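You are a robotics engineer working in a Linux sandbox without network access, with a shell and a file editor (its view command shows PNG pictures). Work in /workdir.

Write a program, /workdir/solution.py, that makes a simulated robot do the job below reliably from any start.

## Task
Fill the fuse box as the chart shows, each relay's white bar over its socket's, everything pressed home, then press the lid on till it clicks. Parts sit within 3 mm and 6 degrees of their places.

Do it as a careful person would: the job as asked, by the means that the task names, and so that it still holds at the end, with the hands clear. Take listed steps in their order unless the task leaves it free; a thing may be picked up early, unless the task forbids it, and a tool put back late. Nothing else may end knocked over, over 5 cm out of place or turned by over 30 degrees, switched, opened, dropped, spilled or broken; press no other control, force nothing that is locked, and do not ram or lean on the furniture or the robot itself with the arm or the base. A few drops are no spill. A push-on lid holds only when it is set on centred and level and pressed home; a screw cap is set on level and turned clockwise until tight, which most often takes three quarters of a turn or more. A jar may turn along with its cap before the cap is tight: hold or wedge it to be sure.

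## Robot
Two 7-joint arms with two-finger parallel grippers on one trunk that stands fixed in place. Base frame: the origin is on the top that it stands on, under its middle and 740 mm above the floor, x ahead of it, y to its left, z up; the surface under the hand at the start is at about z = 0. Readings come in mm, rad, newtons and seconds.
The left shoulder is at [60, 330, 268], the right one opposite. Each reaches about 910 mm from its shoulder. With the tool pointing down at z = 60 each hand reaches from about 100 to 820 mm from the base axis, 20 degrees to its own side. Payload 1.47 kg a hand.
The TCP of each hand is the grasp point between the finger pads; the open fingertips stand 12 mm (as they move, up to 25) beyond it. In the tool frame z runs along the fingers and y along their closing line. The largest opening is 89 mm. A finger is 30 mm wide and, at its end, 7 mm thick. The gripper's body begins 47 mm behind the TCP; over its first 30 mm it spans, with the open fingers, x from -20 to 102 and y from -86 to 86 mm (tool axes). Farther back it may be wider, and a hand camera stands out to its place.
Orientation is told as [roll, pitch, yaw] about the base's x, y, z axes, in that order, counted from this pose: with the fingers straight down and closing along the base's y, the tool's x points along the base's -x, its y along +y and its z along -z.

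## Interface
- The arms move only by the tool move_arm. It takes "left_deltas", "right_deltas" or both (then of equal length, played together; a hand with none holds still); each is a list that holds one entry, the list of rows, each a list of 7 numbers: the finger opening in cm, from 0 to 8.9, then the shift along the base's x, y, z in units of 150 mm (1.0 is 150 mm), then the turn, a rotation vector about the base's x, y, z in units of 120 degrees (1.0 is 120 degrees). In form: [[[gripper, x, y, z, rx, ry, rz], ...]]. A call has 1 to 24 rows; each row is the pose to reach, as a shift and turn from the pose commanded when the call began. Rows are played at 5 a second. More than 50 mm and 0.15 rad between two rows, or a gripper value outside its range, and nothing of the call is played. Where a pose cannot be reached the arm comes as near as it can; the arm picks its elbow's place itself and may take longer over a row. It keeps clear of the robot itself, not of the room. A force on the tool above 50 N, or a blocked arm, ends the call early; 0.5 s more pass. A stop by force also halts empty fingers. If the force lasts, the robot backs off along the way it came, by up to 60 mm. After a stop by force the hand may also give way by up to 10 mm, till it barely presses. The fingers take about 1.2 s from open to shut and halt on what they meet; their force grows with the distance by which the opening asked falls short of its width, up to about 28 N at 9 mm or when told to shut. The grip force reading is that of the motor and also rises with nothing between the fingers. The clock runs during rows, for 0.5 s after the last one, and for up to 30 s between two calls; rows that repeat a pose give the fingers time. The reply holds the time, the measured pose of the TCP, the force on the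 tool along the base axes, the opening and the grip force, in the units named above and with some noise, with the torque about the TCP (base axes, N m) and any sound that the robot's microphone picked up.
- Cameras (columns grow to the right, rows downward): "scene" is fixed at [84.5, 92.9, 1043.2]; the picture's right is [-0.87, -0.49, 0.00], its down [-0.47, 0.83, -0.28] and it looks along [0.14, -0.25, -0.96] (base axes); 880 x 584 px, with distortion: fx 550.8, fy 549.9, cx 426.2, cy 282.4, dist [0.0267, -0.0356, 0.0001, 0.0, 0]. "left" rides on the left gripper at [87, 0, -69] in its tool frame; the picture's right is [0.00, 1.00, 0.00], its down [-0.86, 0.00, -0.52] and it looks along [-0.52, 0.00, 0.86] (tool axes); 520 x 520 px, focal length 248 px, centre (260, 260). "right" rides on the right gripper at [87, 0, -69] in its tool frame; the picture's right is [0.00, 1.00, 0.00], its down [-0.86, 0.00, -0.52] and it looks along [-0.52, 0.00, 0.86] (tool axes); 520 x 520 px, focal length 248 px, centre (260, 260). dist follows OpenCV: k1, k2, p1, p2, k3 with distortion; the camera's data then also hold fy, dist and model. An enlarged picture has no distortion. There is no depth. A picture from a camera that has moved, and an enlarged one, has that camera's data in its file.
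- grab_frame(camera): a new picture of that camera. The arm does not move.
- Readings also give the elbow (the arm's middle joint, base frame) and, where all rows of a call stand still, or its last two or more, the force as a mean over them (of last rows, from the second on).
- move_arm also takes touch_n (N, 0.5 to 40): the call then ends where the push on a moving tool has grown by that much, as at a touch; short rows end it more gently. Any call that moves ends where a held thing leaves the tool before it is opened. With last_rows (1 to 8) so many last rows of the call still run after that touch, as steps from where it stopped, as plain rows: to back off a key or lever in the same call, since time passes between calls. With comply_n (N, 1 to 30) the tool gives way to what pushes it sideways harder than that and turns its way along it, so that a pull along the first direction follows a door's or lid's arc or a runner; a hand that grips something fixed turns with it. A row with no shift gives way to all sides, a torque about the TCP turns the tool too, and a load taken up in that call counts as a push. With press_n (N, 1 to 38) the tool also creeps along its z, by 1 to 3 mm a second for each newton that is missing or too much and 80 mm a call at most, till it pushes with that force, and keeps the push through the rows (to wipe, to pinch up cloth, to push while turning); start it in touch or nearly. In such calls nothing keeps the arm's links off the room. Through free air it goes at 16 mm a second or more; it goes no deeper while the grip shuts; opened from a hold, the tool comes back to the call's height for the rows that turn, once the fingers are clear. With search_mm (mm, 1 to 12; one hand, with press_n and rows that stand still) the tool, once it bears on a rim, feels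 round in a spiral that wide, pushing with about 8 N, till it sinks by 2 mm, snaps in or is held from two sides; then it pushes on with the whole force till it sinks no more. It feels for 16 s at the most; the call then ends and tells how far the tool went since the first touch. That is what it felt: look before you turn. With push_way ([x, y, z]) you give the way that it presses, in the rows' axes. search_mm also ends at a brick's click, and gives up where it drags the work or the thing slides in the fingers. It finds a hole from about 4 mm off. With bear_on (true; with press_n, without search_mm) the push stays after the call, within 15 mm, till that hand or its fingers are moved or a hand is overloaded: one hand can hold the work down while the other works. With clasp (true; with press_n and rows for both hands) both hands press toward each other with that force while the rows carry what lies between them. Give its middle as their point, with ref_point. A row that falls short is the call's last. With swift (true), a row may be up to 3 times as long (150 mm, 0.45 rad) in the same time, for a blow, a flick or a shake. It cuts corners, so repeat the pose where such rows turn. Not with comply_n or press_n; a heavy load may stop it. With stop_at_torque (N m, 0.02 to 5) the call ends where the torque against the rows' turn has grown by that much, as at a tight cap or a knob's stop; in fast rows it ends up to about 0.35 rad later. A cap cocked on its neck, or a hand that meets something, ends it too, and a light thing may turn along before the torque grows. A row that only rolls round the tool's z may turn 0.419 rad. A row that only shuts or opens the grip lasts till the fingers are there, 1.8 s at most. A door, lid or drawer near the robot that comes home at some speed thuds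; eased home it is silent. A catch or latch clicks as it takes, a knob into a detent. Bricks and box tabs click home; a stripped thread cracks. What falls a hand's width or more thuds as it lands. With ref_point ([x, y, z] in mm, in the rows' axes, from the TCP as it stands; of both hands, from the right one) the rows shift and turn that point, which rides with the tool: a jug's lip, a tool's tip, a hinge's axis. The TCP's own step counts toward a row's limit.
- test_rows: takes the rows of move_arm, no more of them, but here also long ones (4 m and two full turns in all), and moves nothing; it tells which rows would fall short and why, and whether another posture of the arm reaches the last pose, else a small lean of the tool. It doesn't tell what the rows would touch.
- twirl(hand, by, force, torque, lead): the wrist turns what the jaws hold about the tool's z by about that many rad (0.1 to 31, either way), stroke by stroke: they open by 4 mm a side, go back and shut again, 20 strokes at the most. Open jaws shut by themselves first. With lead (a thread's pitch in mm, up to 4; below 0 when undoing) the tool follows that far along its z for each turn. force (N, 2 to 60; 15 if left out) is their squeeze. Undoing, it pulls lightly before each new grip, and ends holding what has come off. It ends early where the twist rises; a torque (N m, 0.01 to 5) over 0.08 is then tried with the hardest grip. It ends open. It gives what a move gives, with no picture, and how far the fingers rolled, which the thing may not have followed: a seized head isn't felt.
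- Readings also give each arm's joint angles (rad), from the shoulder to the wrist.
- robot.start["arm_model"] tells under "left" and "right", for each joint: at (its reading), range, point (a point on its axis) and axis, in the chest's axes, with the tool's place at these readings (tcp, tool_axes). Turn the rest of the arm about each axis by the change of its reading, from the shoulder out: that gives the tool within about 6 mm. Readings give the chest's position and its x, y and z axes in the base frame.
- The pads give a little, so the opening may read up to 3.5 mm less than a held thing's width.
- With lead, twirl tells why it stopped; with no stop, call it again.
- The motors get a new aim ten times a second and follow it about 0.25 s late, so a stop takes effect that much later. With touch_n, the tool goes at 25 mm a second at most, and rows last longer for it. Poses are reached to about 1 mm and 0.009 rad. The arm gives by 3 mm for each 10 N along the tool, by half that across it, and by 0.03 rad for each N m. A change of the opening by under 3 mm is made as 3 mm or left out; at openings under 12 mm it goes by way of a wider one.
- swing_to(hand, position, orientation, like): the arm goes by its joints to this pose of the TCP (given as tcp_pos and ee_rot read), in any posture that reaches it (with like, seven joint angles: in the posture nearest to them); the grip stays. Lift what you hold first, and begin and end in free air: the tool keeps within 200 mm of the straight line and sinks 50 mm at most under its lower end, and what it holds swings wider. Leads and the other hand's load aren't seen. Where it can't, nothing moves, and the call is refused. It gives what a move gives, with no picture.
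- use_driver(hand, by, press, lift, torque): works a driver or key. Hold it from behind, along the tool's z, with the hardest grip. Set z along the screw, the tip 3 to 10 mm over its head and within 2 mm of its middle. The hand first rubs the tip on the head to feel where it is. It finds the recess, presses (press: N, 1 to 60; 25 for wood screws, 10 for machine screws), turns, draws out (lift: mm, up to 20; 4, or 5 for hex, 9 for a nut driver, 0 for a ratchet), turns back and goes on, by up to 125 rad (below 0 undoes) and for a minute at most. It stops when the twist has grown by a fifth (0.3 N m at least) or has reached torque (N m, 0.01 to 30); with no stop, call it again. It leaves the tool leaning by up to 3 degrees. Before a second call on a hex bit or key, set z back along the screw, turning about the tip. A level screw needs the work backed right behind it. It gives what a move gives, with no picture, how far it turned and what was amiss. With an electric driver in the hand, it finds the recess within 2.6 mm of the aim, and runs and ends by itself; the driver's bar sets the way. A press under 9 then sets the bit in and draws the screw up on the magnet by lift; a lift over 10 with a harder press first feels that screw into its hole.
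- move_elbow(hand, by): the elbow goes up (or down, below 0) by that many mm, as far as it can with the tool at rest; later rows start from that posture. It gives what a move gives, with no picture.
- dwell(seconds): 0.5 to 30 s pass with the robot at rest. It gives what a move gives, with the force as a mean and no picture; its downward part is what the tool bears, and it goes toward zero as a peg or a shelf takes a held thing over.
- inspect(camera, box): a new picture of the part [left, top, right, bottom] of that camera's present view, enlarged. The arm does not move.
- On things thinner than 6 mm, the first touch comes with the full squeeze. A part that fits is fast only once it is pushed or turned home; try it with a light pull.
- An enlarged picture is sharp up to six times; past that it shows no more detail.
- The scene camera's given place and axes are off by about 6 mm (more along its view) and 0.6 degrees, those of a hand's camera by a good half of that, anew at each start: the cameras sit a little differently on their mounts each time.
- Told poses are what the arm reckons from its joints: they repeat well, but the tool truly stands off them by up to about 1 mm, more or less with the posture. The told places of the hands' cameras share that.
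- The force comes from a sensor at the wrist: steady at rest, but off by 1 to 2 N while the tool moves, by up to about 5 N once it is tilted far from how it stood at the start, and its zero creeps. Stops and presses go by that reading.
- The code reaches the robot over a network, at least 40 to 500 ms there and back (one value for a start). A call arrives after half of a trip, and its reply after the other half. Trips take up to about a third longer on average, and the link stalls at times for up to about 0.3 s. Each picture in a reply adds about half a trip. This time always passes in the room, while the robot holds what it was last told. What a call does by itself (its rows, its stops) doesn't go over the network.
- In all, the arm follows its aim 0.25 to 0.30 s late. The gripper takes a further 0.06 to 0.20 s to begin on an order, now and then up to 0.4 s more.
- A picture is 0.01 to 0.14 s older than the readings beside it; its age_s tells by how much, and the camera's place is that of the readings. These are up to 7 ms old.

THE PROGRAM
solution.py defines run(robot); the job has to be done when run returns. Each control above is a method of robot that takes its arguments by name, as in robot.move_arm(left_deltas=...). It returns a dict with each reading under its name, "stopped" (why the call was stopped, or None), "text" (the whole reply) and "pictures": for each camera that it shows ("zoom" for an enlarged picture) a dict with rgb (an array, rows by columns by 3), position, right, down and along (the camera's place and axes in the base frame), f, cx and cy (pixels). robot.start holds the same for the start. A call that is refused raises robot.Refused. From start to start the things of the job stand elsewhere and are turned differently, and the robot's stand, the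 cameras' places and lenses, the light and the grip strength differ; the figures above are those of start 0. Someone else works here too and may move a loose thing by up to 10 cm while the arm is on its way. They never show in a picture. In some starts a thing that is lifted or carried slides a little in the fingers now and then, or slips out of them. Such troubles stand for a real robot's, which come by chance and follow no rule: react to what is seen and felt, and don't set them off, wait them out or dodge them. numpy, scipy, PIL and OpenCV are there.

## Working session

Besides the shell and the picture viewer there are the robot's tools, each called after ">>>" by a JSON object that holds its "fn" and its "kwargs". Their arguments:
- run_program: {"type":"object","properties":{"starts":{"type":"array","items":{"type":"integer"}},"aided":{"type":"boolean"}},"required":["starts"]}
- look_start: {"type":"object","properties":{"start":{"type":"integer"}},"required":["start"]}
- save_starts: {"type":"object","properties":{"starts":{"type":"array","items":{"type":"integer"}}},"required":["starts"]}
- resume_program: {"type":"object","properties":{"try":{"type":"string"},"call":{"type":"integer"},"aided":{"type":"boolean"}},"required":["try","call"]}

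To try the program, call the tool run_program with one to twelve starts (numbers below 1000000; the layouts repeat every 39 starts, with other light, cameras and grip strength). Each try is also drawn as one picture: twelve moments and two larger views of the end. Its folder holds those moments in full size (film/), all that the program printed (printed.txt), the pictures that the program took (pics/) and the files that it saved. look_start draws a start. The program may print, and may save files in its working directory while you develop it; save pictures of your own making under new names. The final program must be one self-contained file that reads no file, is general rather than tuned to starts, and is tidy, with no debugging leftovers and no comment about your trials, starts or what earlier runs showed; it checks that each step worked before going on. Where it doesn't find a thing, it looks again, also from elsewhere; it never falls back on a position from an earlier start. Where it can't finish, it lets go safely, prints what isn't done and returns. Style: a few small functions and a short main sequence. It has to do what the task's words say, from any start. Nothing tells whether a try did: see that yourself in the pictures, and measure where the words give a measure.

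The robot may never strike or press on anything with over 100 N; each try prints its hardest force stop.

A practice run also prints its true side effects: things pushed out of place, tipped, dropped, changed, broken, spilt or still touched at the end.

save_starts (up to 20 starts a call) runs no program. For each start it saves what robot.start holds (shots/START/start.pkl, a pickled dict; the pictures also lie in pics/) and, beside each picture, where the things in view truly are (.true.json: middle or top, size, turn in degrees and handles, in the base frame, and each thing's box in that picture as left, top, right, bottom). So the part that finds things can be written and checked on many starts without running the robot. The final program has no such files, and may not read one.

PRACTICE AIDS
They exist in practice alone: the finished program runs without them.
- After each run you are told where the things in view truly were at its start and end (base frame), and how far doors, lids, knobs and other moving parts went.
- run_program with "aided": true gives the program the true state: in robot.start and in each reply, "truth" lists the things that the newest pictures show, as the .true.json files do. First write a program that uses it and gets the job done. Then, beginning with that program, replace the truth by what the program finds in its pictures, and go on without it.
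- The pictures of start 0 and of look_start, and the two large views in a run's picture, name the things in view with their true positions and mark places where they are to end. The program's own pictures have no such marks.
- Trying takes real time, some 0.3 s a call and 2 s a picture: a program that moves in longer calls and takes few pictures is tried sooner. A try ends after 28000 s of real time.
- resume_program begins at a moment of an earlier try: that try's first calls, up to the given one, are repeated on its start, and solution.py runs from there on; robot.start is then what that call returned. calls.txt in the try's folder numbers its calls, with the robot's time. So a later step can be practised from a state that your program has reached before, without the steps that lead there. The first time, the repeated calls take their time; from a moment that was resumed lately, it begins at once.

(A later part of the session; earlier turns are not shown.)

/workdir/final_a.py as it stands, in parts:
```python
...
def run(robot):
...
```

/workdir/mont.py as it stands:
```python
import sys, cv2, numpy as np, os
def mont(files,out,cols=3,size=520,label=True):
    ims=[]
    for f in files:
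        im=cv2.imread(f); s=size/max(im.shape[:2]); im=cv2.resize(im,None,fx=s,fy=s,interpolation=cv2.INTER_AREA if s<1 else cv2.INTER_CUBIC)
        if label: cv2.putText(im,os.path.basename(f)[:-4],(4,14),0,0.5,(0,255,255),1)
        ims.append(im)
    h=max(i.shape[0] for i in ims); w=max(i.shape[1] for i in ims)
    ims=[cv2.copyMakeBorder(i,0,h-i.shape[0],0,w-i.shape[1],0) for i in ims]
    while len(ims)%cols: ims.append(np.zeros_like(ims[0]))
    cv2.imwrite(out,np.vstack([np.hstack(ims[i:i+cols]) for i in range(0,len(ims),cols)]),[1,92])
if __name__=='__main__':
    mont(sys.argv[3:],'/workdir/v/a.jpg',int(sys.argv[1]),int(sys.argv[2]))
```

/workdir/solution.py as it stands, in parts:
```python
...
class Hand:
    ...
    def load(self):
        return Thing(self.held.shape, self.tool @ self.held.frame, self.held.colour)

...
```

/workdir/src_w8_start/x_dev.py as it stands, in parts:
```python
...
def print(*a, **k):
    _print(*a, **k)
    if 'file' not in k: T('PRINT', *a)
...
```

>>> {"fn": "run_program", "kwargs": {"starts": [200,201]}}

```text
start 200: the program ran to its end; ended at 938 s after 461 calls; force stops 0; side effects: none; picture: runs/046_start200/film.png
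truly, at the start (base frame, mm): red blade fuse middle [484.0, 179.0, 4.0], turned -159.0 degrees; green blade fuse middle [97.0, 137.0, 4.0], turned 164.0 degrees; blue blade fuse middle [419.0, -117.0, 4.0], turned 104.0 degrees; orange blade fuse middle [366.0, 195.0, 4.0], turned 169.0 degrees; green blade fuse middle [424.0, 314.0, 4.0], turned -175.0 degrees; white blade fuse middle [126.0, 199.0, 4.0], turned -9.0 degrees; lamp relay middle [415.0, 133.0, 19.0], turned -60.0 degrees; flasher relay middle [293.0, 87.0, 19.0], turned 65.0 degrees; lamp relay middle [100.0, 75.0, 19.0], turned -16.0 degrees; horn relay middle [256.0, 391.0, 19.0], turned 69.0 degrees; fuse box lid middle [295.0, -279.0, 39.0], turned 7.0 degrees; fuse chart middle [594.0, -139.0, 133.0], turned -88.0 degrees; black wire spool middle [715.0, 290.0, 35.0], turned 90.0 degrees
truly, at the end (base frame, mm): yellow blade fuse middle [245.0, 41.0, 50.0], turned -90.0 degrees; red blade fuse middle [245.0, 14.0, 50.0], turned -90.0 degrees; green blade fuse middle [245.0, -94.0, 50.0], turned 90.0 degrees; blue blade fuse middle [245.0, -40.0, 50.0], turned 90.0 degrees; orange blade fuse middle [245.0, -67.0, 50.0], turned -90.0 degrees; green blade fuse middle [245.0, -13.0, 50.0], turned -90.0 degrees; white blade fuse middle [245.0, -121.0, 50.0], turned 90.0 degrees; lamp relay middle [307.0, 35.0, 53.0], turned -90.0 degrees; flasher relay middle [307.0, -15.0, 53.0], turned -90.0 degrees; lamp relay middle [307.0, -65.0, 53.0], turned -90.0 degrees; horn relay middle [307.0, -115.0, 53.0], turned -90.0 degrees; fuse box lid middle [272.0, -40.0, 61.0], turned 90.0 degrees; notebook middle [660.0, 880.0, 7.0], turned -102.0 degrees; torch middle [700.0, -560.0, 22.0], turned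 -40.0 degrees
Setback: the fingers got no proper hold of the blue relay
Setback: the blue relay slipped from the left hand
The box is filled and closed.

start 201: the program ran to its end; ended at 1090 s after 508 calls; force stops 0; side effects: none; picture: runs/046_start201/film.png
truly, at the start (base frame, mm): yellow blade fuse middle [443.0, -89.0, 4.0], turned -60.0 degrees; red blade fuse middle [229.0, 237.0, 4.0], turned -177.0 degrees; green blade fuse middle [108.0, -29.0, 4.0], turned 100.0 degrees; blue blade fuse middle [51.0, 63.0, 4.0], turned 18.0 degrees; orange blade fuse middle [414.0, 3.0, 4.0], turned -33.0 degrees; green blade fuse middle [204.0, -282.0, 20.0], turned 1.0 degrees; white blade fuse middle [358.0, 98.0, 4.0], turned -134.0 degrees; lamp relay middle [160.0, -144.0, 19.0], turned -90.0 degrees; flasher relay middle [153.0, -276.0, 19.0], turned -83.0 degrees; lamp relay middle [436.0, -165.0, 19.0], turned 27.0 degrees; horn relay middle [357.0, -24.0, 19.0], turned 75.0 degrees; fuse box lid middle [213.0, -569.0, 39.0], turned 22.0 degrees; fuse chart middle [642.0, -227.0, 133.0], turned -90.0 degrees; black wire spool middle [715.0, 90.0, 35.0], turned 90.0 degrees
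truly, at the end (base frame, mm): yellow blade fuse middle [245.0, -159.0, 50.0], turned 90.0 degrees; red blade fuse middle [245.0, -186.0, 50.0], turned 90.0 degrees; green blade fuse middle [245.0, -294.0, 50.0], turned 90.0 degrees; blue blade fuse middle [245.0, -240.0, 50.0], turned 90.0 degrees; orange blade fuse middle [245.0, -267.0, 50.0], turned -90.0 degrees; green blade fuse middle [245.0, -213.0, 50.0], turned -90.0 degrees; white blade fuse middle [245.0, -321.0, 50.0], turned 90.0 degrees; lamp relay middle [307.0, -164.0, 54.0], turned -90.0 degrees; flasher relay middle [307.0, -214.0, 54.0], turned -90.0 degrees; lamp relay middle [307.0, -264.0, 54.0], turned -90.0 degrees; horn relay middle [307.0, -314.0, 54.0], turned -90.0 degrees; fuse box lid middle [272.0, -240.0, 61.0], turned 90.0 degrees; notebook middle [660.0, 680.0, 7.0], turned -102.0 degrees; torch middle [700.0, -760.0, 22.0], turned -40.0 degrees; insulating tape middle [710.0, -600.0, 10.0], turned -90.0 degrees; brush set carton middle [140.0, 770.0, 10.0], turned 7.0 degrees
Setback: the fingertips did not get to the green fuse
Setback: the green fuse is no longer where it was seen
The box is filled and closed.
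```

View /workdir/runs/046_start200/film.png

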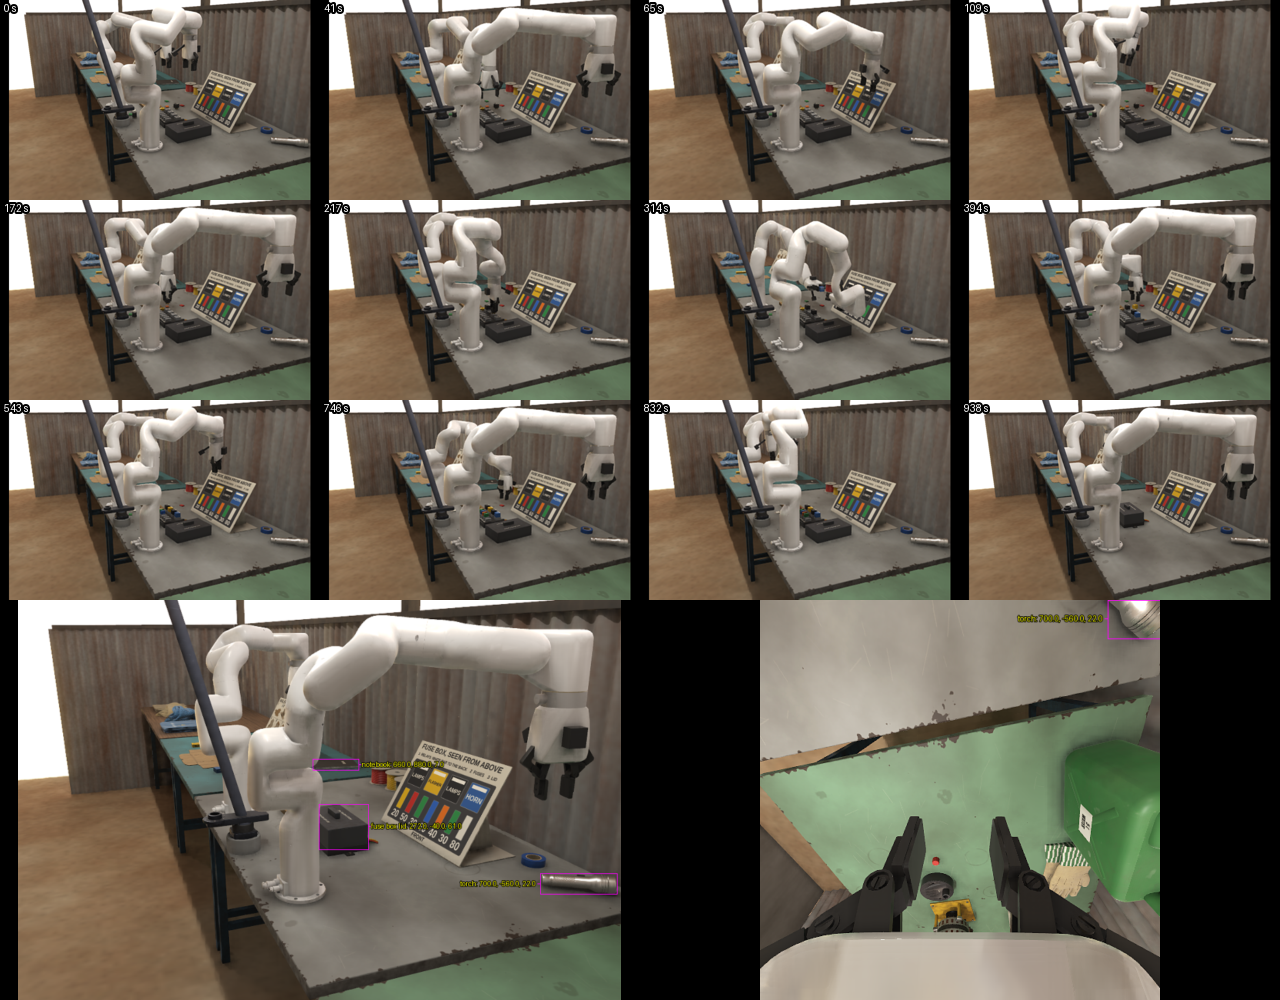

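```bash
cd /workdir; ls runs/046_start200 runs/046_start200/film; cat runs/046_start200/printed.txt; grep -v "s move_arm$\|s swing_to$\|s inspect$\|s grab_frame$\|s test_rows$" runs/046_start200/calls.txt | head -20; ls runs/046_start200/pics | tail -3
```

```text
runs/046_start200:
calls.txt
film
film.png
pics
printed.txt
solution.py

runs/046_start200/film:
00_0s.png
01_41s.png
02_65s.png
03_109s.png
04_172s.png
05_217s.png
06_314s.png
07_394s.png
08_543s.png
09_746s.png
10_832s.png
11_938s.png
Setback: the fingers got no proper hold of the blue relay
Setback: the blue relay slipped from the left hand
The box is filled and closed.
498_left.png
504_left.json
504_left.png
```

>>> {"fn": "run_program", "kwargs": {"starts": [202,203,204,205,206,207,208,209]}}

```text
start 202: the program ran to its end; ended at 857 s after 424 calls; force stops 0; side effects: none; picture: runs/047_start202/film.png
truly, at the start (base frame, mm): yellow blade fuse middle [386.0, 219.0, 4.0], turned -162.0 degrees; red blade fuse middle [397.0, -85.0, 4.0], turned 144.0 degrees; blue blade fuse middle [402.0, -127.0, 4.0], turned 136.0 degrees; orange blade fuse middle [285.0, 235.0, 4.0], turned 158.0 degrees; green blade fuse middle [443.0, 146.0, 4.0], turned 64.0 degrees; white blade fuse middle [336.0, -61.0, 4.0], turned -80.0 degrees; lamp relay middle [160.0, 75.0, 19.0], turned 43.0 degrees; flasher relay middle [104.0, 115.0, 19.0], turned 124.0 degrees; lamp relay middle [443.0, 35.0, 19.0], turned -175.0 degrees; horn relay middle [255.0, -52.0, 19.0], turned 120.0 degrees; fuse box lid middle [204.0, -468.0, 39.0], turned 96.0 degrees; fuse chart middle [552.0, -247.0, 133.0], turned -85.0 degrees; black wire spool middle [715.0, 140.0, 35.0], turned 90.0 degrees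; yellow wire spool middle [735.0, 250.0, 35.0], turned 90.0 degrees; red wire spool middle [720.0, 360.0, 35.0], turned 90.0 degrees
truly, at the end (base frame, mm): yellow blade fuse middle [245.0, -109.0, 50.0], turned -90.0 degrees; red blade fuse middle [245.0, -136.0, 50.0], turned 90.0 degrees; green blade fuse middle [245.0, -244.0, 50.0], turned 90.0 degrees; blue blade fuse middle [245.0, -190.0, 50.0], turned 90.0 degrees; orange blade fuse middle [245.0, -217.0, 50.0], turned 90.0 degrees; green blade fuse middle [245.0, -163.0, 50.0], turned -90.0 degrees; white blade fuse middle [245.0, -271.0, 50.0], turned 90.0 degrees; lamp relay middle [307.0, -215.0, 53.0], turned -90.0 degrees; flasher relay middle [307.0, -165.0, 53.0], turned -90.0 degrees; lamp relay middle [307.0, -115.0, 53.0], turned -90.0 degrees; horn relay middle [307.0, -265.0, 53.0], turned -90.0 degrees; fuse box lid middle [272.0, -190.0, 61.0], turned 90.0 degrees; notebook middle [660.0, 730.0, 7.0], turned -102.0 degrees; torch middle [700.0, -710.0, 22.0], turned -40.0 degrees
The box is filled and closed.

start 203: the program ran to its end; ended at 2238 s after 681 calls; force stops 0; side effects: none; picture: runs/047_start203/film.png
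truly, at the start (base frame, mm): yellow blade fuse middle [387.0, 81.0, 4.0], turned -135.0 degrees; red blade fuse middle [375.0, 214.0, 4.0], turned 65.0 degrees; green blade fuse middle [127.0, 154.0, 4.0], turned 1.0 degrees; blue blade fuse middle [110.0, 17.0, 4.0], turned -37.0 degrees; orange blade fuse middle [419.0, 428.0, 4.0], turned -147.0 degrees; green blade fuse middle [354.0, 256.0, 4.0], turned -21.0 degrees; white blade fuse middle [399.0, 301.0, 4.0], turned 56.0 degrees; flasher relay middle [169.0, 532.0, 19.0], turned 92.0 degrees; lamp relay middle [191.0, 471.0, 14.0], turned -35.0 degrees; horn relay middle [389.0, 164.0, 19.0], turned 103.0 degrees; fuse box lid middle [149.0, -152.0, 39.0], turned 165.0 degrees; insulating tape middle [710.0, -300.0, 10.0], turned -90.0 degrees; torch middle [700.0, -460.0, 22.0], turned -40.0 degrees; fuse chart middle [526.0, 19.0, 133.0], turned -90.0 degrees
truly, at the end (base frame, mm): yellow blade fuse middle [245.0, 141.0, 50.0], turned -90.0 degrees; red blade fuse middle [245.0, 114.0, 50.0], turned -90.0 degrees; green blade fuse middle [245.0, 87.0, 50.0], turned 90.0 degrees; blue blade fuse middle [245.0, 60.0, 50.0], turned 90.0 degrees; orange blade fuse middle [245.0, 33.0, 50.0], turned -90.0 degrees; green blade fuse middle [245.0, 6.0, 50.0], turned 90.0 degrees; white blade fuse middle [245.0, -21.0, 50.0], turned -90.0 degrees; lamp relay middle [307.0, 135.0, 53.0], turned -90.0 degrees; flasher relay middle [307.0, 85.0, 54.0], turned -90.0 degrees; lamp relay middle [307.0, 35.0, 53.0], turned -90.0 degrees; horn relay middle [307.0, -15.0, 53.0], turned -90.0 degrees; fuse box lid middle [272.0, 60.0, 61.0], turned 90.0 degrees; red wire spool middle [720.0, 610.0, 35.0], turned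 90.0 degrees
Setback: the black relay is no longer where it was seen
Setback: the right arm can't get down to the black relay
Setback: the right arm can't get down to the black relay
The box is filled and closed.

start 204: the program ran to its end; ended at 1030 s after 515 calls; force stops 0; side effects: none; picture: runs/047_start204/film.png
truly, at the start (base frame, mm): yellow blade fuse middle [168.0, -43.0, 4.0], turned 86.0 degrees; red blade fuse middle [309.0, -105.0, 4.0], turned 71.0 degrees; green blade fuse middle [426.0, 114.0, 4.0], turned -65.0 degrees; blue blade fuse middle [190.0, 47.0, 4.0], turned -94.0 degrees; orange blade fuse middle [154.0, -256.0, 4.0], turned 158.0 degrees; green blade fuse middle [55.0, 67.0, 4.0], turned 14.0 degrees; white blade fuse middle [360.0, -143.0, 4.0], turned 132.0 degrees; lamp relay middle [92.0, -168.0, 19.0], turned -154.0 degrees; flasher relay middle [221.0, 218.0, 19.0], turned -150.0 degrees; lamp relay middle [97.0, 144.0, 19.0], turned 20.0 degrees; horn relay middle [386.0, -21.0, 19.0], turned 52.0 degrees; fuse box lid middle [256.0, -520.0, 39.0], turned -119.0 degrees; fuse chart middle [563.0, -197.0, 133.0], turned -100.0 degrees; black wire spool middle [715.0, 90.0, 35.0], turned 90.0 degrees; yellow wire spool middle [735.0, 200.0, 35.0], turned 90.0 degrees
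truly, at the end (base frame, mm): yellow blade fuse middle [245.0, -159.0, 50.0], turned -90.0 degrees; red blade fuse middle [245.0, -186.0, 50.0], turned 90.0 degrees; green blade fuse middle [245.0, -294.0, 50.0], turned -90.0 degrees; blue blade fuse middle [245.0, -240.0, 50.0], turned 90.0 degrees; orange blade fuse middle [245.0, -267.0, 50.0], turned 90.0 degrees; green blade fuse middle [245.0, -213.0, 50.0], turned 90.0 degrees; white blade fuse middle [245.0, -321.0, 50.0], turned -90.0 degrees; lamp relay middle [307.0, -165.0, 53.0], turned -90.0 degrees; flasher relay middle [307.0, -215.0, 53.0], turned -90.0 degrees; lamp relay middle [307.0, -265.0, 53.0], turned -90.0 degrees; horn relay middle [307.0, -314.0, 54.0], turned -90.0 degrees; fuse box lid middle [272.0, -240.0, 61.0], turned -90.0 degrees; notebook middle [660.0, 680.0, 7.0], turned -102.0 degrees; torch middle [700.0, -760.0, 22.0], turned -40.0 degrees; insulating tape middle [710.0, -600.0, 10.0], turned -90.0 degrees
truly, parts that move: brown mailer right lid wing turns from 90 (shut) to 0 (open) degrees: 0 at the start, 0 to 0 on the way, 0 at the end
The box is filled and closed.

start 205: the program ran to its end; ended at 988 s after 490 calls; force stops 0; side effects: none; picture: runs/047_start205/film.png
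truly, at the start (base frame, mm): yellow blade fuse middle [432.0, -169.0, 4.0], turned 76.0 degrees; red blade fuse middle [58.0, -63.0, 4.0], turned -65.0 degrees; green blade fuse middle [435.0, -88.0, 4.0], turned -143.0 degrees; blue blade fuse middle [144.0, -155.0, 4.0], turned 40.0 degrees; orange blade fuse middle [429.0, 154.0, 4.0], turned -69.0 degrees; green blade fuse middle [379.0, 60.0, 4.0], turned -113.0 degrees; white blade fuse middle [133.0, -19.0, 4.0], turned -168.0 degrees; lamp relay middle [237.0, 191.0, 19.0], turned 131.0 degrees; flasher relay middle [442.0, 12.0, 19.0], turned 63.0 degrees; lamp relay middle [83.0, 121.0, 19.0], turned 94.0 degrees; horn relay middle [125.0, -212.0, 19.0], turned 36.0 degrees; fuse box lid middle [256.0, -516.0, 39.0], turned 14.0 degrees; fuse chart middle [609.0, -262.0, 133.0], turned -95.0 degrees; black wire spool middle [715.0, 90.0, 35.0], turned 90.0 degrees; yellow wire spool middle [735.0, 200.0, 35.0], turned 90.0 degrees
truly, at the end (base frame, mm): yellow blade fuse middle [245.0, -159.0, 50.0], turned -90.0 degrees; red blade fuse middle [245.0, -186.0, 50.0], turned -90.0 degrees; green blade fuse middle [245.0, -213.0, 50.0], turned 90.0 degrees; blue blade fuse middle [245.0, -240.0, 50.0], turned -90.0 degrees; orange blade fuse middle [245.0, -267.0, 50.0], turned -90.0 degrees; green blade fuse middle [245.0, -294.0, 50.0], turned -90.0 degrees; white blade fuse middle [245.0, -321.0, 50.0], turned 90.0 degrees; lamp relay middle [307.0, -165.0, 53.0], turned -90.0 degrees; flasher relay middle [307.0, -215.0, 53.0], turned -90.0 degrees; lamp relay middle [307.0, -264.0, 54.0], turned -90.0 degrees; horn relay middle [307.0, -314.0, 54.0], turned -90.0 degrees; fuse box lid middle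 [272.0, -240.0, 61.0], turned 90.0 degrees; notebook middle [660.0, 680.0, 7.0], turned -102.0 degrees; torch middle [700.0, -760.0, 22.0], turned -40.0 degrees; insulating tape middle [710.0, -600.0, 10.0], turned -90.0 degrees
truly, parts that move: brown mailer right lid wing turns from 90 (shut) to 0 (open) degrees: 0 at the start, 0 to 0 on the way, 0 at the end
The box is filled and closed.

start 206: the program ran to its end; ended at 1053 s after 490 calls; force stops 0; side effects: none; picture: runs/047_start206/film.png
truly, at the start (base frame, mm): yellow blade fuse middle [399.0, -75.0, 4.0], turned -107.0 degrees; red blade fuse middle [112.0, -188.0, 4.0], turned 80.0 degrees; green blade fuse middle [495.0, 90.0, 4.0], turned 142.0 degrees; blue blade fuse middle [172.0, 65.0, 4.0], turned 75.0 degrees; orange blade fuse middle [65.0, -94.0, 4.0], turned -22.0 degrees; green blade fuse middle [309.0, -67.0, 4.0], turned 6.0 degrees; white blade fuse middle [274.0, 85.0, 24.0], turned -19.0 degrees; lamp relay middle [422.0, 33.0, 19.0], turned -4.0 degrees; flasher relay middle [77.0, 75.0, 19.0], turned -51.0 degrees; lamp relay middle [423.0, -268.0, 14.0], turned 81.0 degrees; horn relay middle [247.0, -56.0, 19.0], turned 152.0 degrees; fuse box lid middle [327.0, -472.0, 39.0], turned 127.0 degrees; fuse chart middle [581.0, -212.0, 133.0], turned -83.0 degrees; black wire spool middle [715.0, 140.0, 35.0], turned 90.0 degrees
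truly, at the end (base frame, mm): yellow blade fuse middle [245.0, -109.0, 50.0], turned -90.0 degrees; red blade fuse middle [245.0, -136.0, 50.0], turned 90.0 degrees; green blade fuse middle [245.0, -163.0, 50.0], turned 90.0 degrees; blue blade fuse middle [245.0, -190.0, 50.0], turned 90.0 degrees; orange blade fuse middle [245.0, -217.0, 50.0], turned 90.0 degrees; green blade fuse middle [245.0, -244.0, 50.0], turned 90.0 degrees; white blade fuse middle [245.0, -271.0, 50.0], turned -90.0 degrees; lamp relay middle [307.0, -115.0, 53.0], turned -90.0 degrees; flasher relay middle [307.0, -165.0, 53.0], turned -90.0 degrees; lamp relay middle [307.0, -214.0, 54.0], turned -90.0 degrees; horn relay middle [307.0, -264.0, 54.0], turned -91.0 degrees; fuse box lid middle [272.0, -190.0, 61.0], turned 90.0 degrees; notebook middle [660.0, 730.0, 7.0], turned -102.0 degrees; torch middle [700.0, -710.0, 22.0], turned -40.0 degrees
The box is filled and closed.

start 207: the program ran to its end; ended at 962 s after 480 calls; force stops 0; side effects: none; picture: runs/047_start207/film.png
truly, at the start (base frame, mm): yellow blade fuse middle [100.0, -118.0, 4.0], turned -2.0 degrees; red blade fuse middle [446.0, 61.0, 4.0], turned -22.0 degrees; green blade fuse middle [164.0, -220.0, 4.0], turned -173.0 degrees; blue blade fuse middle [351.0, 49.0, 4.0], turned 86.0 degrees; orange blade fuse middle [376.0, -227.0, 4.0], turned 47.0 degrees; green blade fuse middle [419.0, -63.0, 4.0], turned 107.0 degrees; white blade fuse middle [182.0, -116.0, 4.0], turned 102.0 degrees; lamp relay middle [401.0, -119.0, 19.0], turned -36.0 degrees; flasher relay middle [185.0, 58.0, 19.0], turned 132.0 degrees; lamp relay middle [118.0, 127.0, 19.0], turned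 -3.0 degrees; horn relay middle [275.0, -116.0, 23.0], turned -97.0 degrees; fuse box lid middle [210.0, -567.0, 39.0], turned -118.0 degrees; fuse chart middle [588.0, -241.0, 133.0], turned -86.0 degrees; black wire spool middle [715.0, 90.0, 35.0], turned 90.0 degrees; yellow wire spool middle [735.0, 200.0, 35.0], turned 90.0 degrees; red wire spool middle [720.0, 310.0, 35.0], turned 90.0 degrees
truly, at the end (base frame, mm): yellow blade fuse middle [245.0, -159.0, 50.0], turned -90.0 degrees; red blade fuse middle [245.0, -186.0, 50.0], turned -90.0 degrees; green blade fuse middle [245.0, -213.0, 50.0], turned 90.0 degrees; blue blade fuse middle [245.0, -240.0, 50.0], turned 90.0 degrees; orange blade fuse middle [245.0, -267.0, 50.0], turned 90.0 degrees; green blade fuse middle [245.0, -294.0, 50.0], turned 90.0 degrees; white blade fuse middle [245.0, -321.0, 50.0], turned 90.0 degrees; lamp relay middle [307.0, -165.0, 53.0], turned -90.0 degrees; flasher relay middle [307.0, -215.0, 53.0], turned -90.0 degrees; lamp relay middle [307.0, -265.0, 53.0], turned -90.0 degrees; horn relay middle [307.0, -315.0, 53.0], turned -90.0 degrees; fuse box lid middle [272.0, -240.0, 61.0], turned -90.0 degrees; notebook middle [660.0, 680.0, 7.0], turned -102.0 degrees; torch middle [700.0, -760.0, 22.0], turned -40.0 degrees; insulating tape middle [710.0, -600.0, 10.0], turned -90.0 degrees
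  return _methods._mean(a, axis=axis, dtype=dtype,
  ret = ret.dtype.type(ret / rcount)
The box is filled and closed.

start 208: the program ran to its end; ended at 952 s after 459 calls; force stops 0; side effects: none; picture: runs/047_start208/film.png
truly, at the start (base frame, mm): yellow blade fuse middle [181.0, -191.0, 4.0], turned 10.0 degrees; red blade fuse middle [149.0, -214.0, 4.0], turned -87.0 degrees; green blade fuse middle [151.0, 32.0, 4.0], turned 147.0 degrees; blue blade fuse middle [257.0, 214.0, 4.0], turned -109.0 degrees; orange blade fuse middle [373.0, 65.0, 4.0], turned -23.0 degrees; green blade fuse middle [313.0, 151.0, 4.0], turned -85.0 degrees; white blade fuse middle [394.0, -201.0, 4.0], turned 76.0 degrees; lamp relay middle [105.0, 118.0, 19.0], turned -54.0 degrees; flasher relay middle [383.0, -61.0, 19.0], turned -160.0 degrees; lamp relay middle [65.0, -81.0, 19.0], turned 25.0 degrees; horn relay middle [456.0, -7.0, 19.0], turned 28.0 degrees; fuse box lid middle [323.0, -587.0, 39.0], turned 128.0 degrees; fuse chart middle [618.0, -303.0, 133.0], turned -71.0 degrees; black wire spool middle [715.0, 90.0, 35.0], turned 90.0 degrees
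truly, at the end (base frame, mm): yellow blade fuse middle [245.0, -159.0, 50.0], turned 90.0 degrees; red blade fuse middle [245.0, -186.0, 50.0], turned -90.0 degrees; green blade fuse middle [245.0, -213.0, 50.0], turned 90.0 degrees; blue blade fuse middle [245.0, -240.0, 50.0], turned 90.0 degrees; orange blade fuse middle [245.0, -267.0, 50.0], turned 90.0 degrees; green blade fuse middle [245.0, -294.0, 50.0], turned -90.0 degrees; white blade fuse middle [245.0, -321.0, 50.0], turned 90.0 degrees; lamp relay middle [306.0, -165.0, 54.0], turned -90.0 degrees; flasher relay middle [307.0, -215.0, 53.0], turned -90.0 degrees; lamp relay middle [307.0, -265.0, 53.0], turned -90.0 degrees; horn relay middle [307.0, -314.0, 54.0], turned -90.0 degrees; fuse box lid middle [272.0, -240.0, 61.0], turned 90.0 degrees; torch middle [700.0, -760.0, 22.0], turned -40.0 degrees; insulating tape middle [710.0, -600.0, 10.0], turned -90.0 degrees
Setback: the yellow relay slipped from the left hand
  return _methods._mean(a, axis=axis, dtype=dtype,
  ret = ret.dtype.type(ret / rcount)
Setback: the black relay is no longer where it was seen
The box is filled and closed.

start 209: the program ran to its end; ended at 821 s after 441 calls; force stops 0; side effects: none; picture: runs/047_start209/film.png
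truly, at the start (base frame, mm): yellow blade fuse middle [357.0, -339.0, 4.0], turned 70.0 degrees; red blade fuse middle [452.0, 80.0, 4.0], turned 52.0 degrees; green blade fuse middle [111.0, 99.0, 4.0], turned 45.0 degrees; blue blade fuse middle [30.0, -155.0, 4.0], turned 76.0 degrees; orange blade fuse middle [183.0, 166.0, 4.0], turned 165.0 degrees; green blade fuse middle [365.0, -222.0, 4.0], turned 160.0 degrees; white blade fuse middle [146.0, -122.0, 4.0], turned 28.0 degrees; lamp relay middle [409.0, -37.0, 19.0], turned -87.0 degrees; flasher relay middle [394.0, -123.0, 19.0], turned 11.0 degrees; lamp relay middle [329.0, 184.0, 19.0], turned 147.0 degrees; horn relay middle [143.0, 33.0, 19.0], turned -1.0 degrees; fuse box lid middle [278.0, -539.0, 39.0], turned 37.0 degrees; fuse chart middle [640.0, -241.0, 133.0], turned -93.0 degrees; black wire spool middle [715.0, 90.0, 35.0], turned 90.0 degrees; insulating tape middle [710.0, -600.0, 10.0], turned -90.0 degrees; yellow wire spool middle [735.0, 200.0, 35.0], turned 90.0 degrees
truly, at the end (base frame, mm): yellow blade fuse middle [245.0, -159.0, 50.0], turned -90.0 degrees; red blade fuse middle [245.0, -186.0, 50.0], turned -90.0 degrees; green blade fuse middle [245.0, -213.0, 50.0], turned 90.0 degrees; blue blade fuse middle [245.0, -240.0, 50.0], turned 90.0 degrees; orange blade fuse middle [245.0, -267.0, 50.0], turned 90.0 degrees; green blade fuse middle [245.0, -294.0, 50.0], turned -90.0 degrees; white blade fuse middle [245.0, -321.0, 50.0], turned 90.0 degrees; lamp relay middle [307.0, -264.0, 54.0], turned -90.0 degrees; flasher relay middle [307.0, -214.0, 54.0], turned -91.0 degrees; lamp relay middle [307.0, -164.0, 54.0], turned -90.0 degrees; horn relay middle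 [307.0, -314.0, 54.0], turned -90.0 degrees; fuse box lid middle [272.0, -240.0, 61.0], turned 90.0 degrees; notebook middle [660.0, 680.0, 7.0], turned -102.0 degrees; torch middle [700.0, -760.0, 22.0], turned -40.0 degrees; insulating tape middle [710.0, -600.0, 10.0], turned -90.0 degrees; brush set carton middle [140.0, 770.0, 10.0], turned 7.0 degrees
The box is filled and closed.
```

```bash
cd /workdir; cat > t44.py <<'E'
import cv2,glob,numpy as np,sys
ims=[]
for R in sys.argv[1:]:
    F=sorted(glob.glob(R+'/film/*.png')); a,b=cv2.imread(F[0]),cv2.imread(F[-1]); h,w=a.shape[:2]
    d=np.uint8(np.clip(cv2.absdiff(a,b).astype(int)*3,0,255))
    x0,x1,y0,y1=int(w*.35),w,int(h*.25),int(h*.85)
    im=np.hstack([cv2.resize(i[y0:y1,x0:x1],(330,200),interpolation=cv2.INTER_AREA) for i in (a,b,d)]); cv2.putText(im,R[-8:],(4,16),0,.6,(0,255,255),2); ims.append(im)
if len(ims)%2: ims.append(ims[0]*0)
cv2.imwrite('v/a.jpg',np.vstack([np.hstack(ims[i:i+2]) for i in range(0,len(ims),2)]),[1,90])
E
python3 t44.py runs/046_* runs/047_*
```

```text
(no output)
```

View /workdir/v/a.jpg

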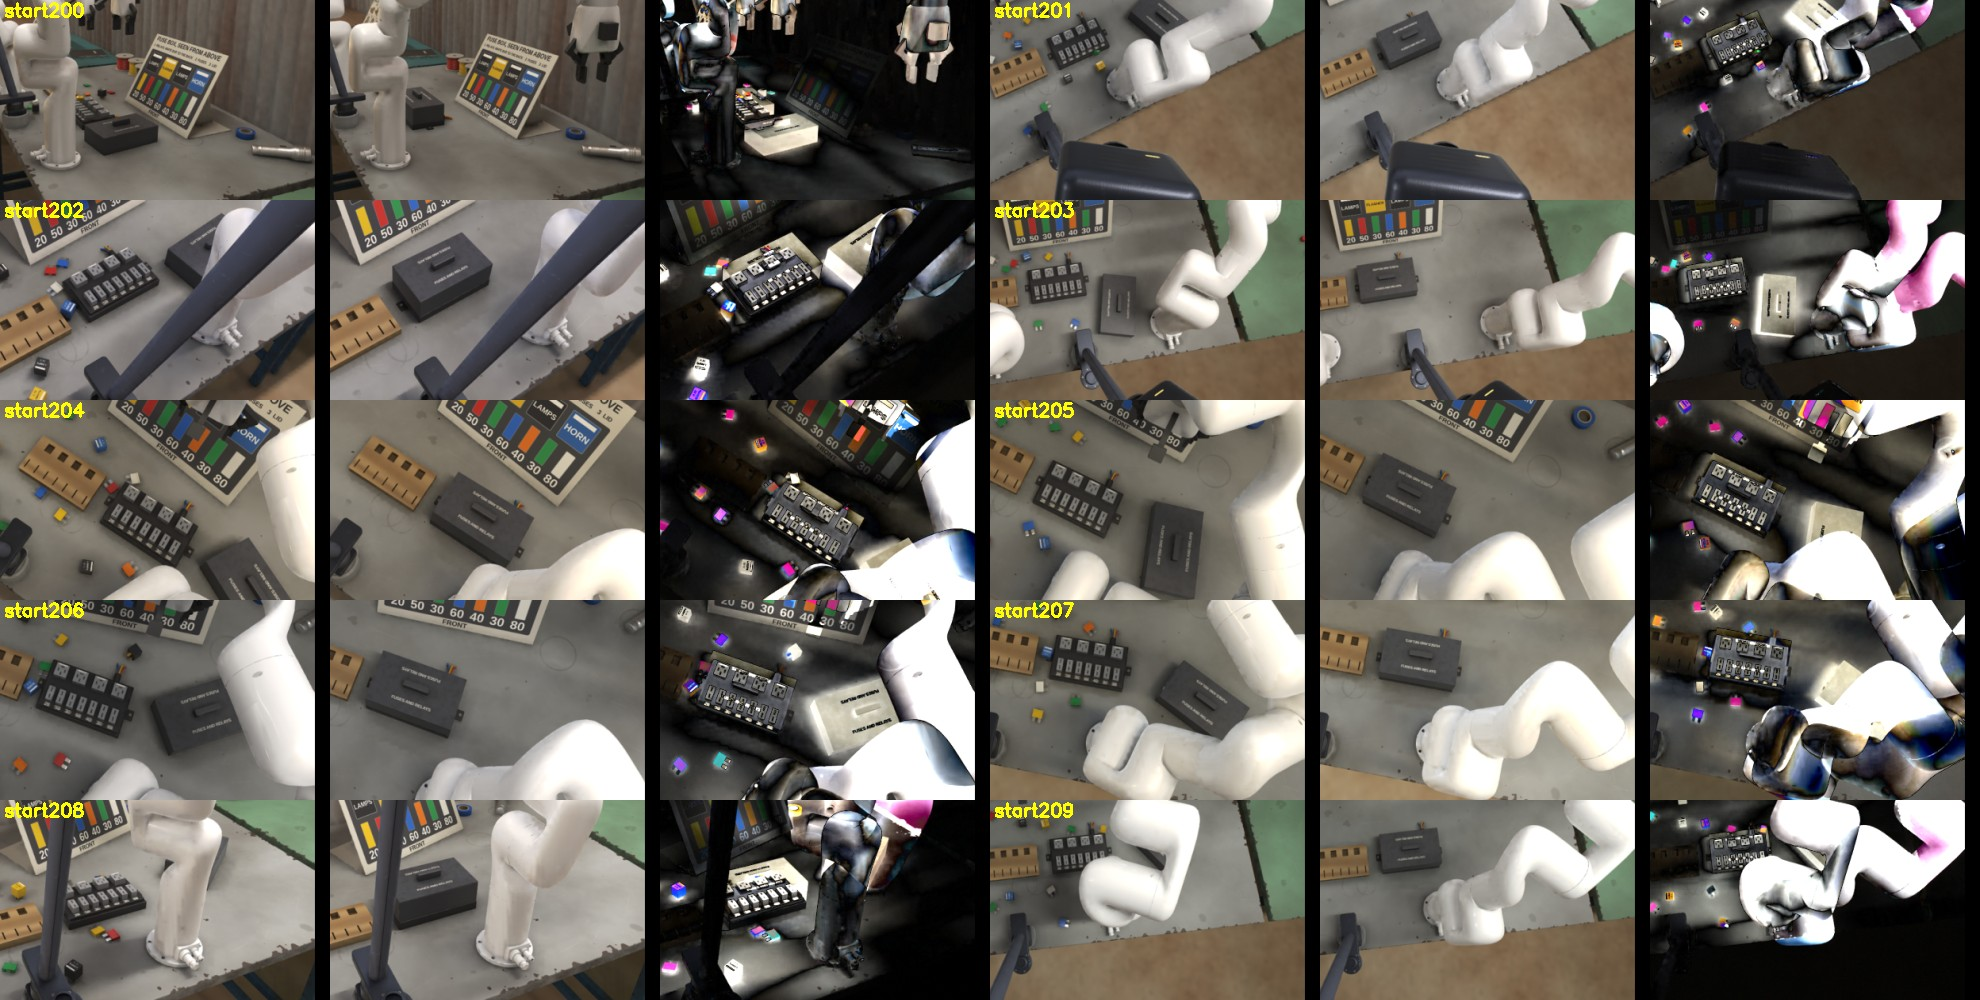

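```bash
cd /workdir; sed -i 's/x0,x1,y0,y1=.*/x0,x1,y0,y1=0,w,0,h/' t44.py; python3 t44.py runs/046_start201 runs/047_start207 runs/047_start209; python3 - <<'E'
import re
L=[l.split() for l in open('/workdir/runs/047_start203/calls.txt') if l[0].isdigit()]
t=0
for c in L:
    if float(c[1])-t>20: print(c[0],round(float(c[1])-t),c[3],end=' | ')
    t=float(c[1])
E
```

```text
262 20 swing_to | 
```

View /workdir/v/a.jpg

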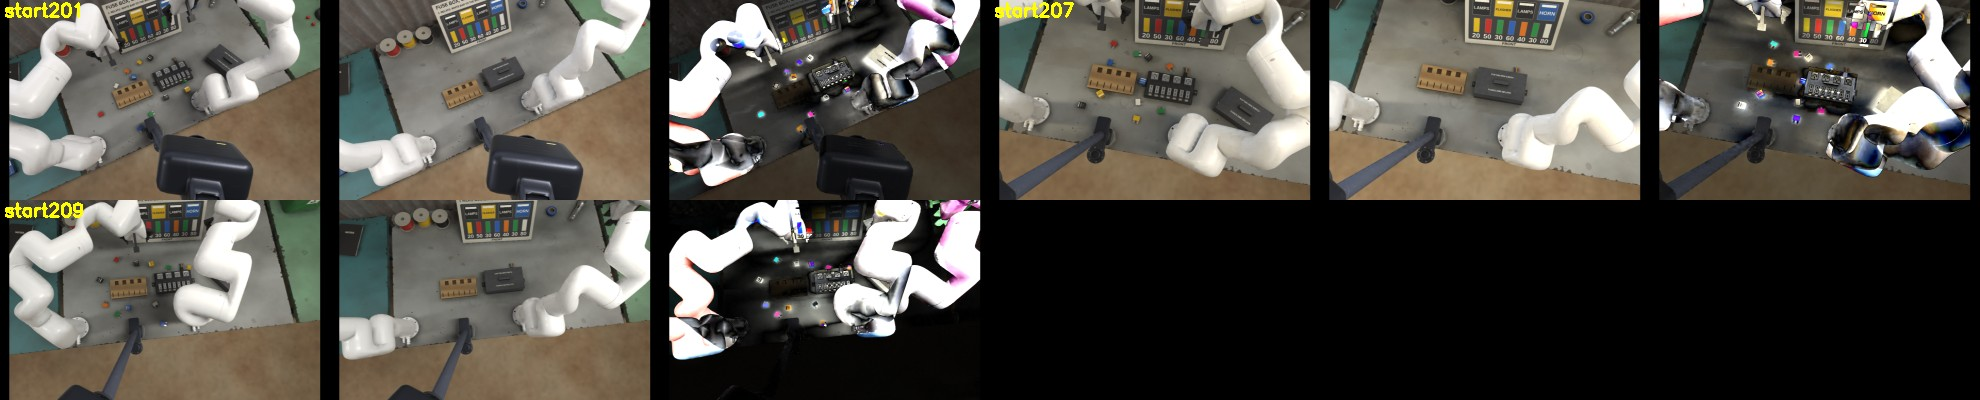

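```bash
cd /workdir; python3 - <<'E'
import glob,subprocess,json
R='runs/047_start203/'
L=[l.split() for l in open(R+'calls.txt') if l[0].isdigit()]
print([(c[0],int(float(c[1]))) for c in L if c[3]=='test_rows'])
print([(c[0],int(float(c[1]))) for c in L if c[3]=='grab_frame'])
pc=[int(c[0]) for c in L if c[-1] in('inspect','grab_frame')]
pics=sorted([p for p in glob.glob(R+'pics/*.png') if '/000_' not in p],key=lambda p:int(p.split('/')[-1].split('_')[0]))
print(len(pc),len(pics))
g=[pics[i] for i,c in enumerate(pc) if 'zoom' not in pics[i]]
subprocess.run(['python3','mont.py','7','280',*g[:28]])
E
```

```text
[('70', 252), ('90', 292), ('270', 1284), ('298', 1425), ('336', 1508), ('343', 1526), ('357', 1558), ('381', 1606), ('416', 1680), ('454', 1754), ('488', 1824), ('519', 1889), ('551', 1956), ('564', 1985), ('604', 2070), ('619', 2113), ('663', 2203)]
[('8', 18), ('15', 31), ('17', 42), ('25', 63), ('36', 91), ('38', 94), ('63', 230), ('115', 341), ('138', 467), ('159', 619), ('182', 742), ('190', 818), ('199', 869), ('208', 927), ('218', 981), ('230', 1088), ('240', 1164), ('254', 1209), ('273', 1293), ('289', 1400), ('657', 2191), ('662', 2203), ('669', 2217)]
238 238
```

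View /workdir/v/a.jpg

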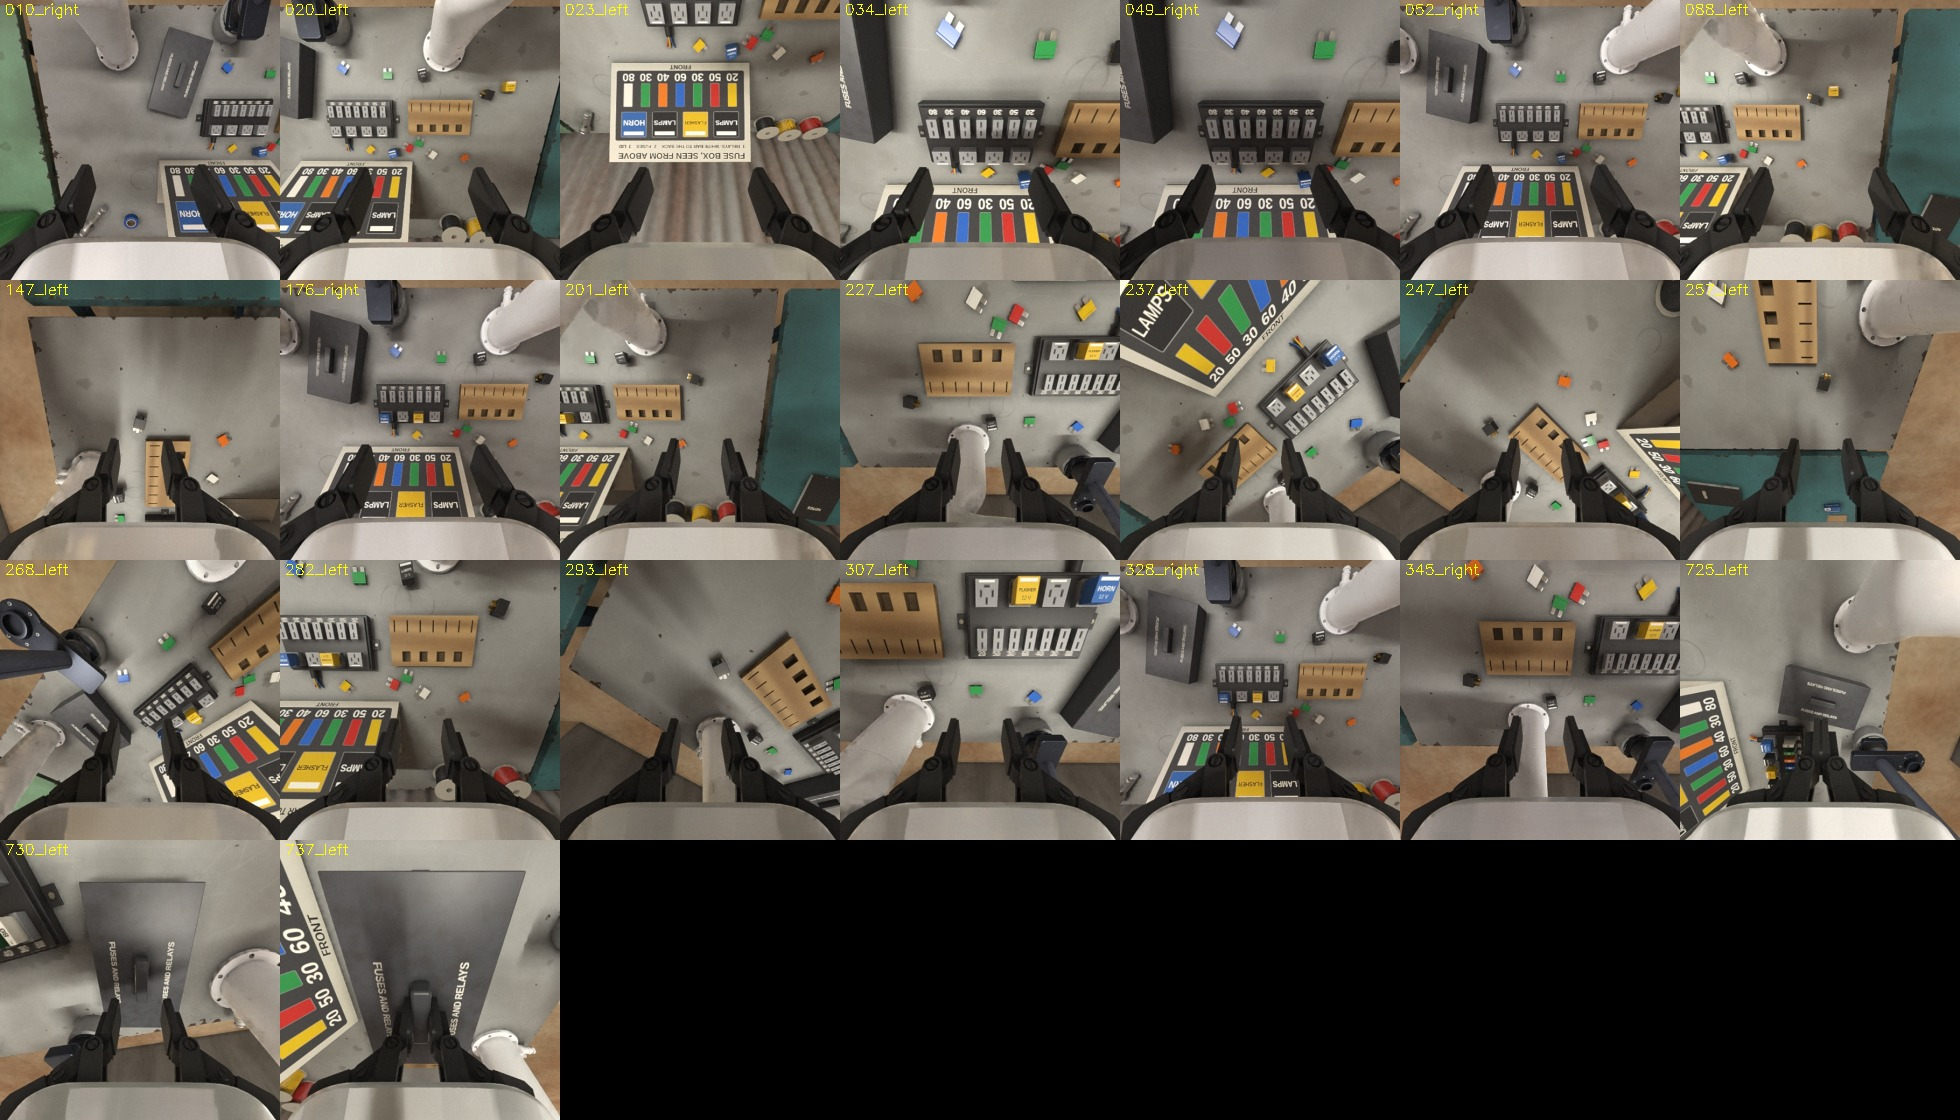

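```bash
cd /workdir; python3 - <<'E'
import glob,pickle
for R in ('045_start1','045_start139','044_start91'):
    print([(f[-8:-4],pickle.load(open(f,'rb'))['open']) for f in sorted(glob.glob(f'runs/{R}/k*.pkl'))[:4]])
E
head -12 runs/047_start203/calls.txt; grep -n "asked" solution.py
```

```text
[('0042', [88.9, 88.9]), ('0053', [88.9, 88.9]), ('0054', [88.9, 88.9]), ('0057', [88.9, 88.9])]
[('0059', [88.7, 88.7]), ('0072', [28.1, 88.7]), ('0111', [28.1, 36.8]), ('0134', [42.0, 28.1])]
[('0073', [88.8, 88.8]), ('0090', [27.9, 88.8]), ('0109', [27.9, 88.8]), ('0131', [27.9, 36.8])]
1 1.0 s move_arm
2 2.3 s move_arm
3 4.1 s move_arm
4 7.2 s move_arm
5 13.4 s swing_to
6 16.0 s swing_to
7 18.4 s swing_to
8 18.7 s grab_frame
9 21.4 s swing_to
10 23.1 s swing_to
11 24.3 s swing_to
12 26.8 s swing_to
689:        self.asked, self.held, self.other = 40, None, None
831:        rows = np.c_[np.full(len(steps), self.asked / 10), steps[:, :3] / 150, np.degrees(steps[:, 3:]) / 120]
854:        self.asked = float(np.clip(opening, 0, 89))
934:        """Move, and check that nothing stopped the arm unasked and that the hands still hold what they held."""
938:            if hand.held and hand.opening < hand.asked + 1.5:
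1338:            hand.asked = plan.opening
1351:    hand.asked = plan.opening
1471:    taker.asked = 42
1614:    hand.asked = 40
1669:        if not hand.held and hand.opening > hand.asked + 2:
```

```bash
cd /workdir; python3 - <<'E'
import glob,subprocess,json
R='runs/047_start203/'
L=[l.split() for l in open(R+'calls.txt') if l[0].isdigit()]
pc=[int(c[0]) for c in L if c[-1] in('inspect','grab_frame')]
pics=sorted([p for p in glob.glob(R+'pics/*.png') if '/000_' not in p],key=lambda p:int(p.split('/')[-1].split('_')[0]))
g=[(c,pics[i]) for i,c in enumerate(pc) if 100<c<120 or 262<c<273 or 291<c<300 or 330<c<345 or 63<c<68]
print(g)
subprocess.run(['python3','mont.py','6','320',*[p for _,p in g][:18]])
E
```

```text
[(64, 'runs/047_start203/pics/089_zoom.png'), (65, 'runs/047_start203/pics/090_zoom.png'), (112, 'runs/047_start203/pics/144_zoom.png'), (115, 'runs/047_start203/pics/147_left.png'), (116, 'runs/047_start203/pics/148_zoom.png'), (117, 'runs/047_start203/pics/149_zoom.png'), (118, 'runs/047_start203/pics/151_zoom.png'), (119, 'runs/047_start203/pics/152_zoom.png'), (268, 'runs/047_start203/pics/322_zoom.png'), (296, 'runs/047_start203/pics/352_zoom.png'), (334, 'runs/047_start203/pics/394_zoom.png'), (341, 'runs/047_start203/pics/402_zoom.png')]
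```

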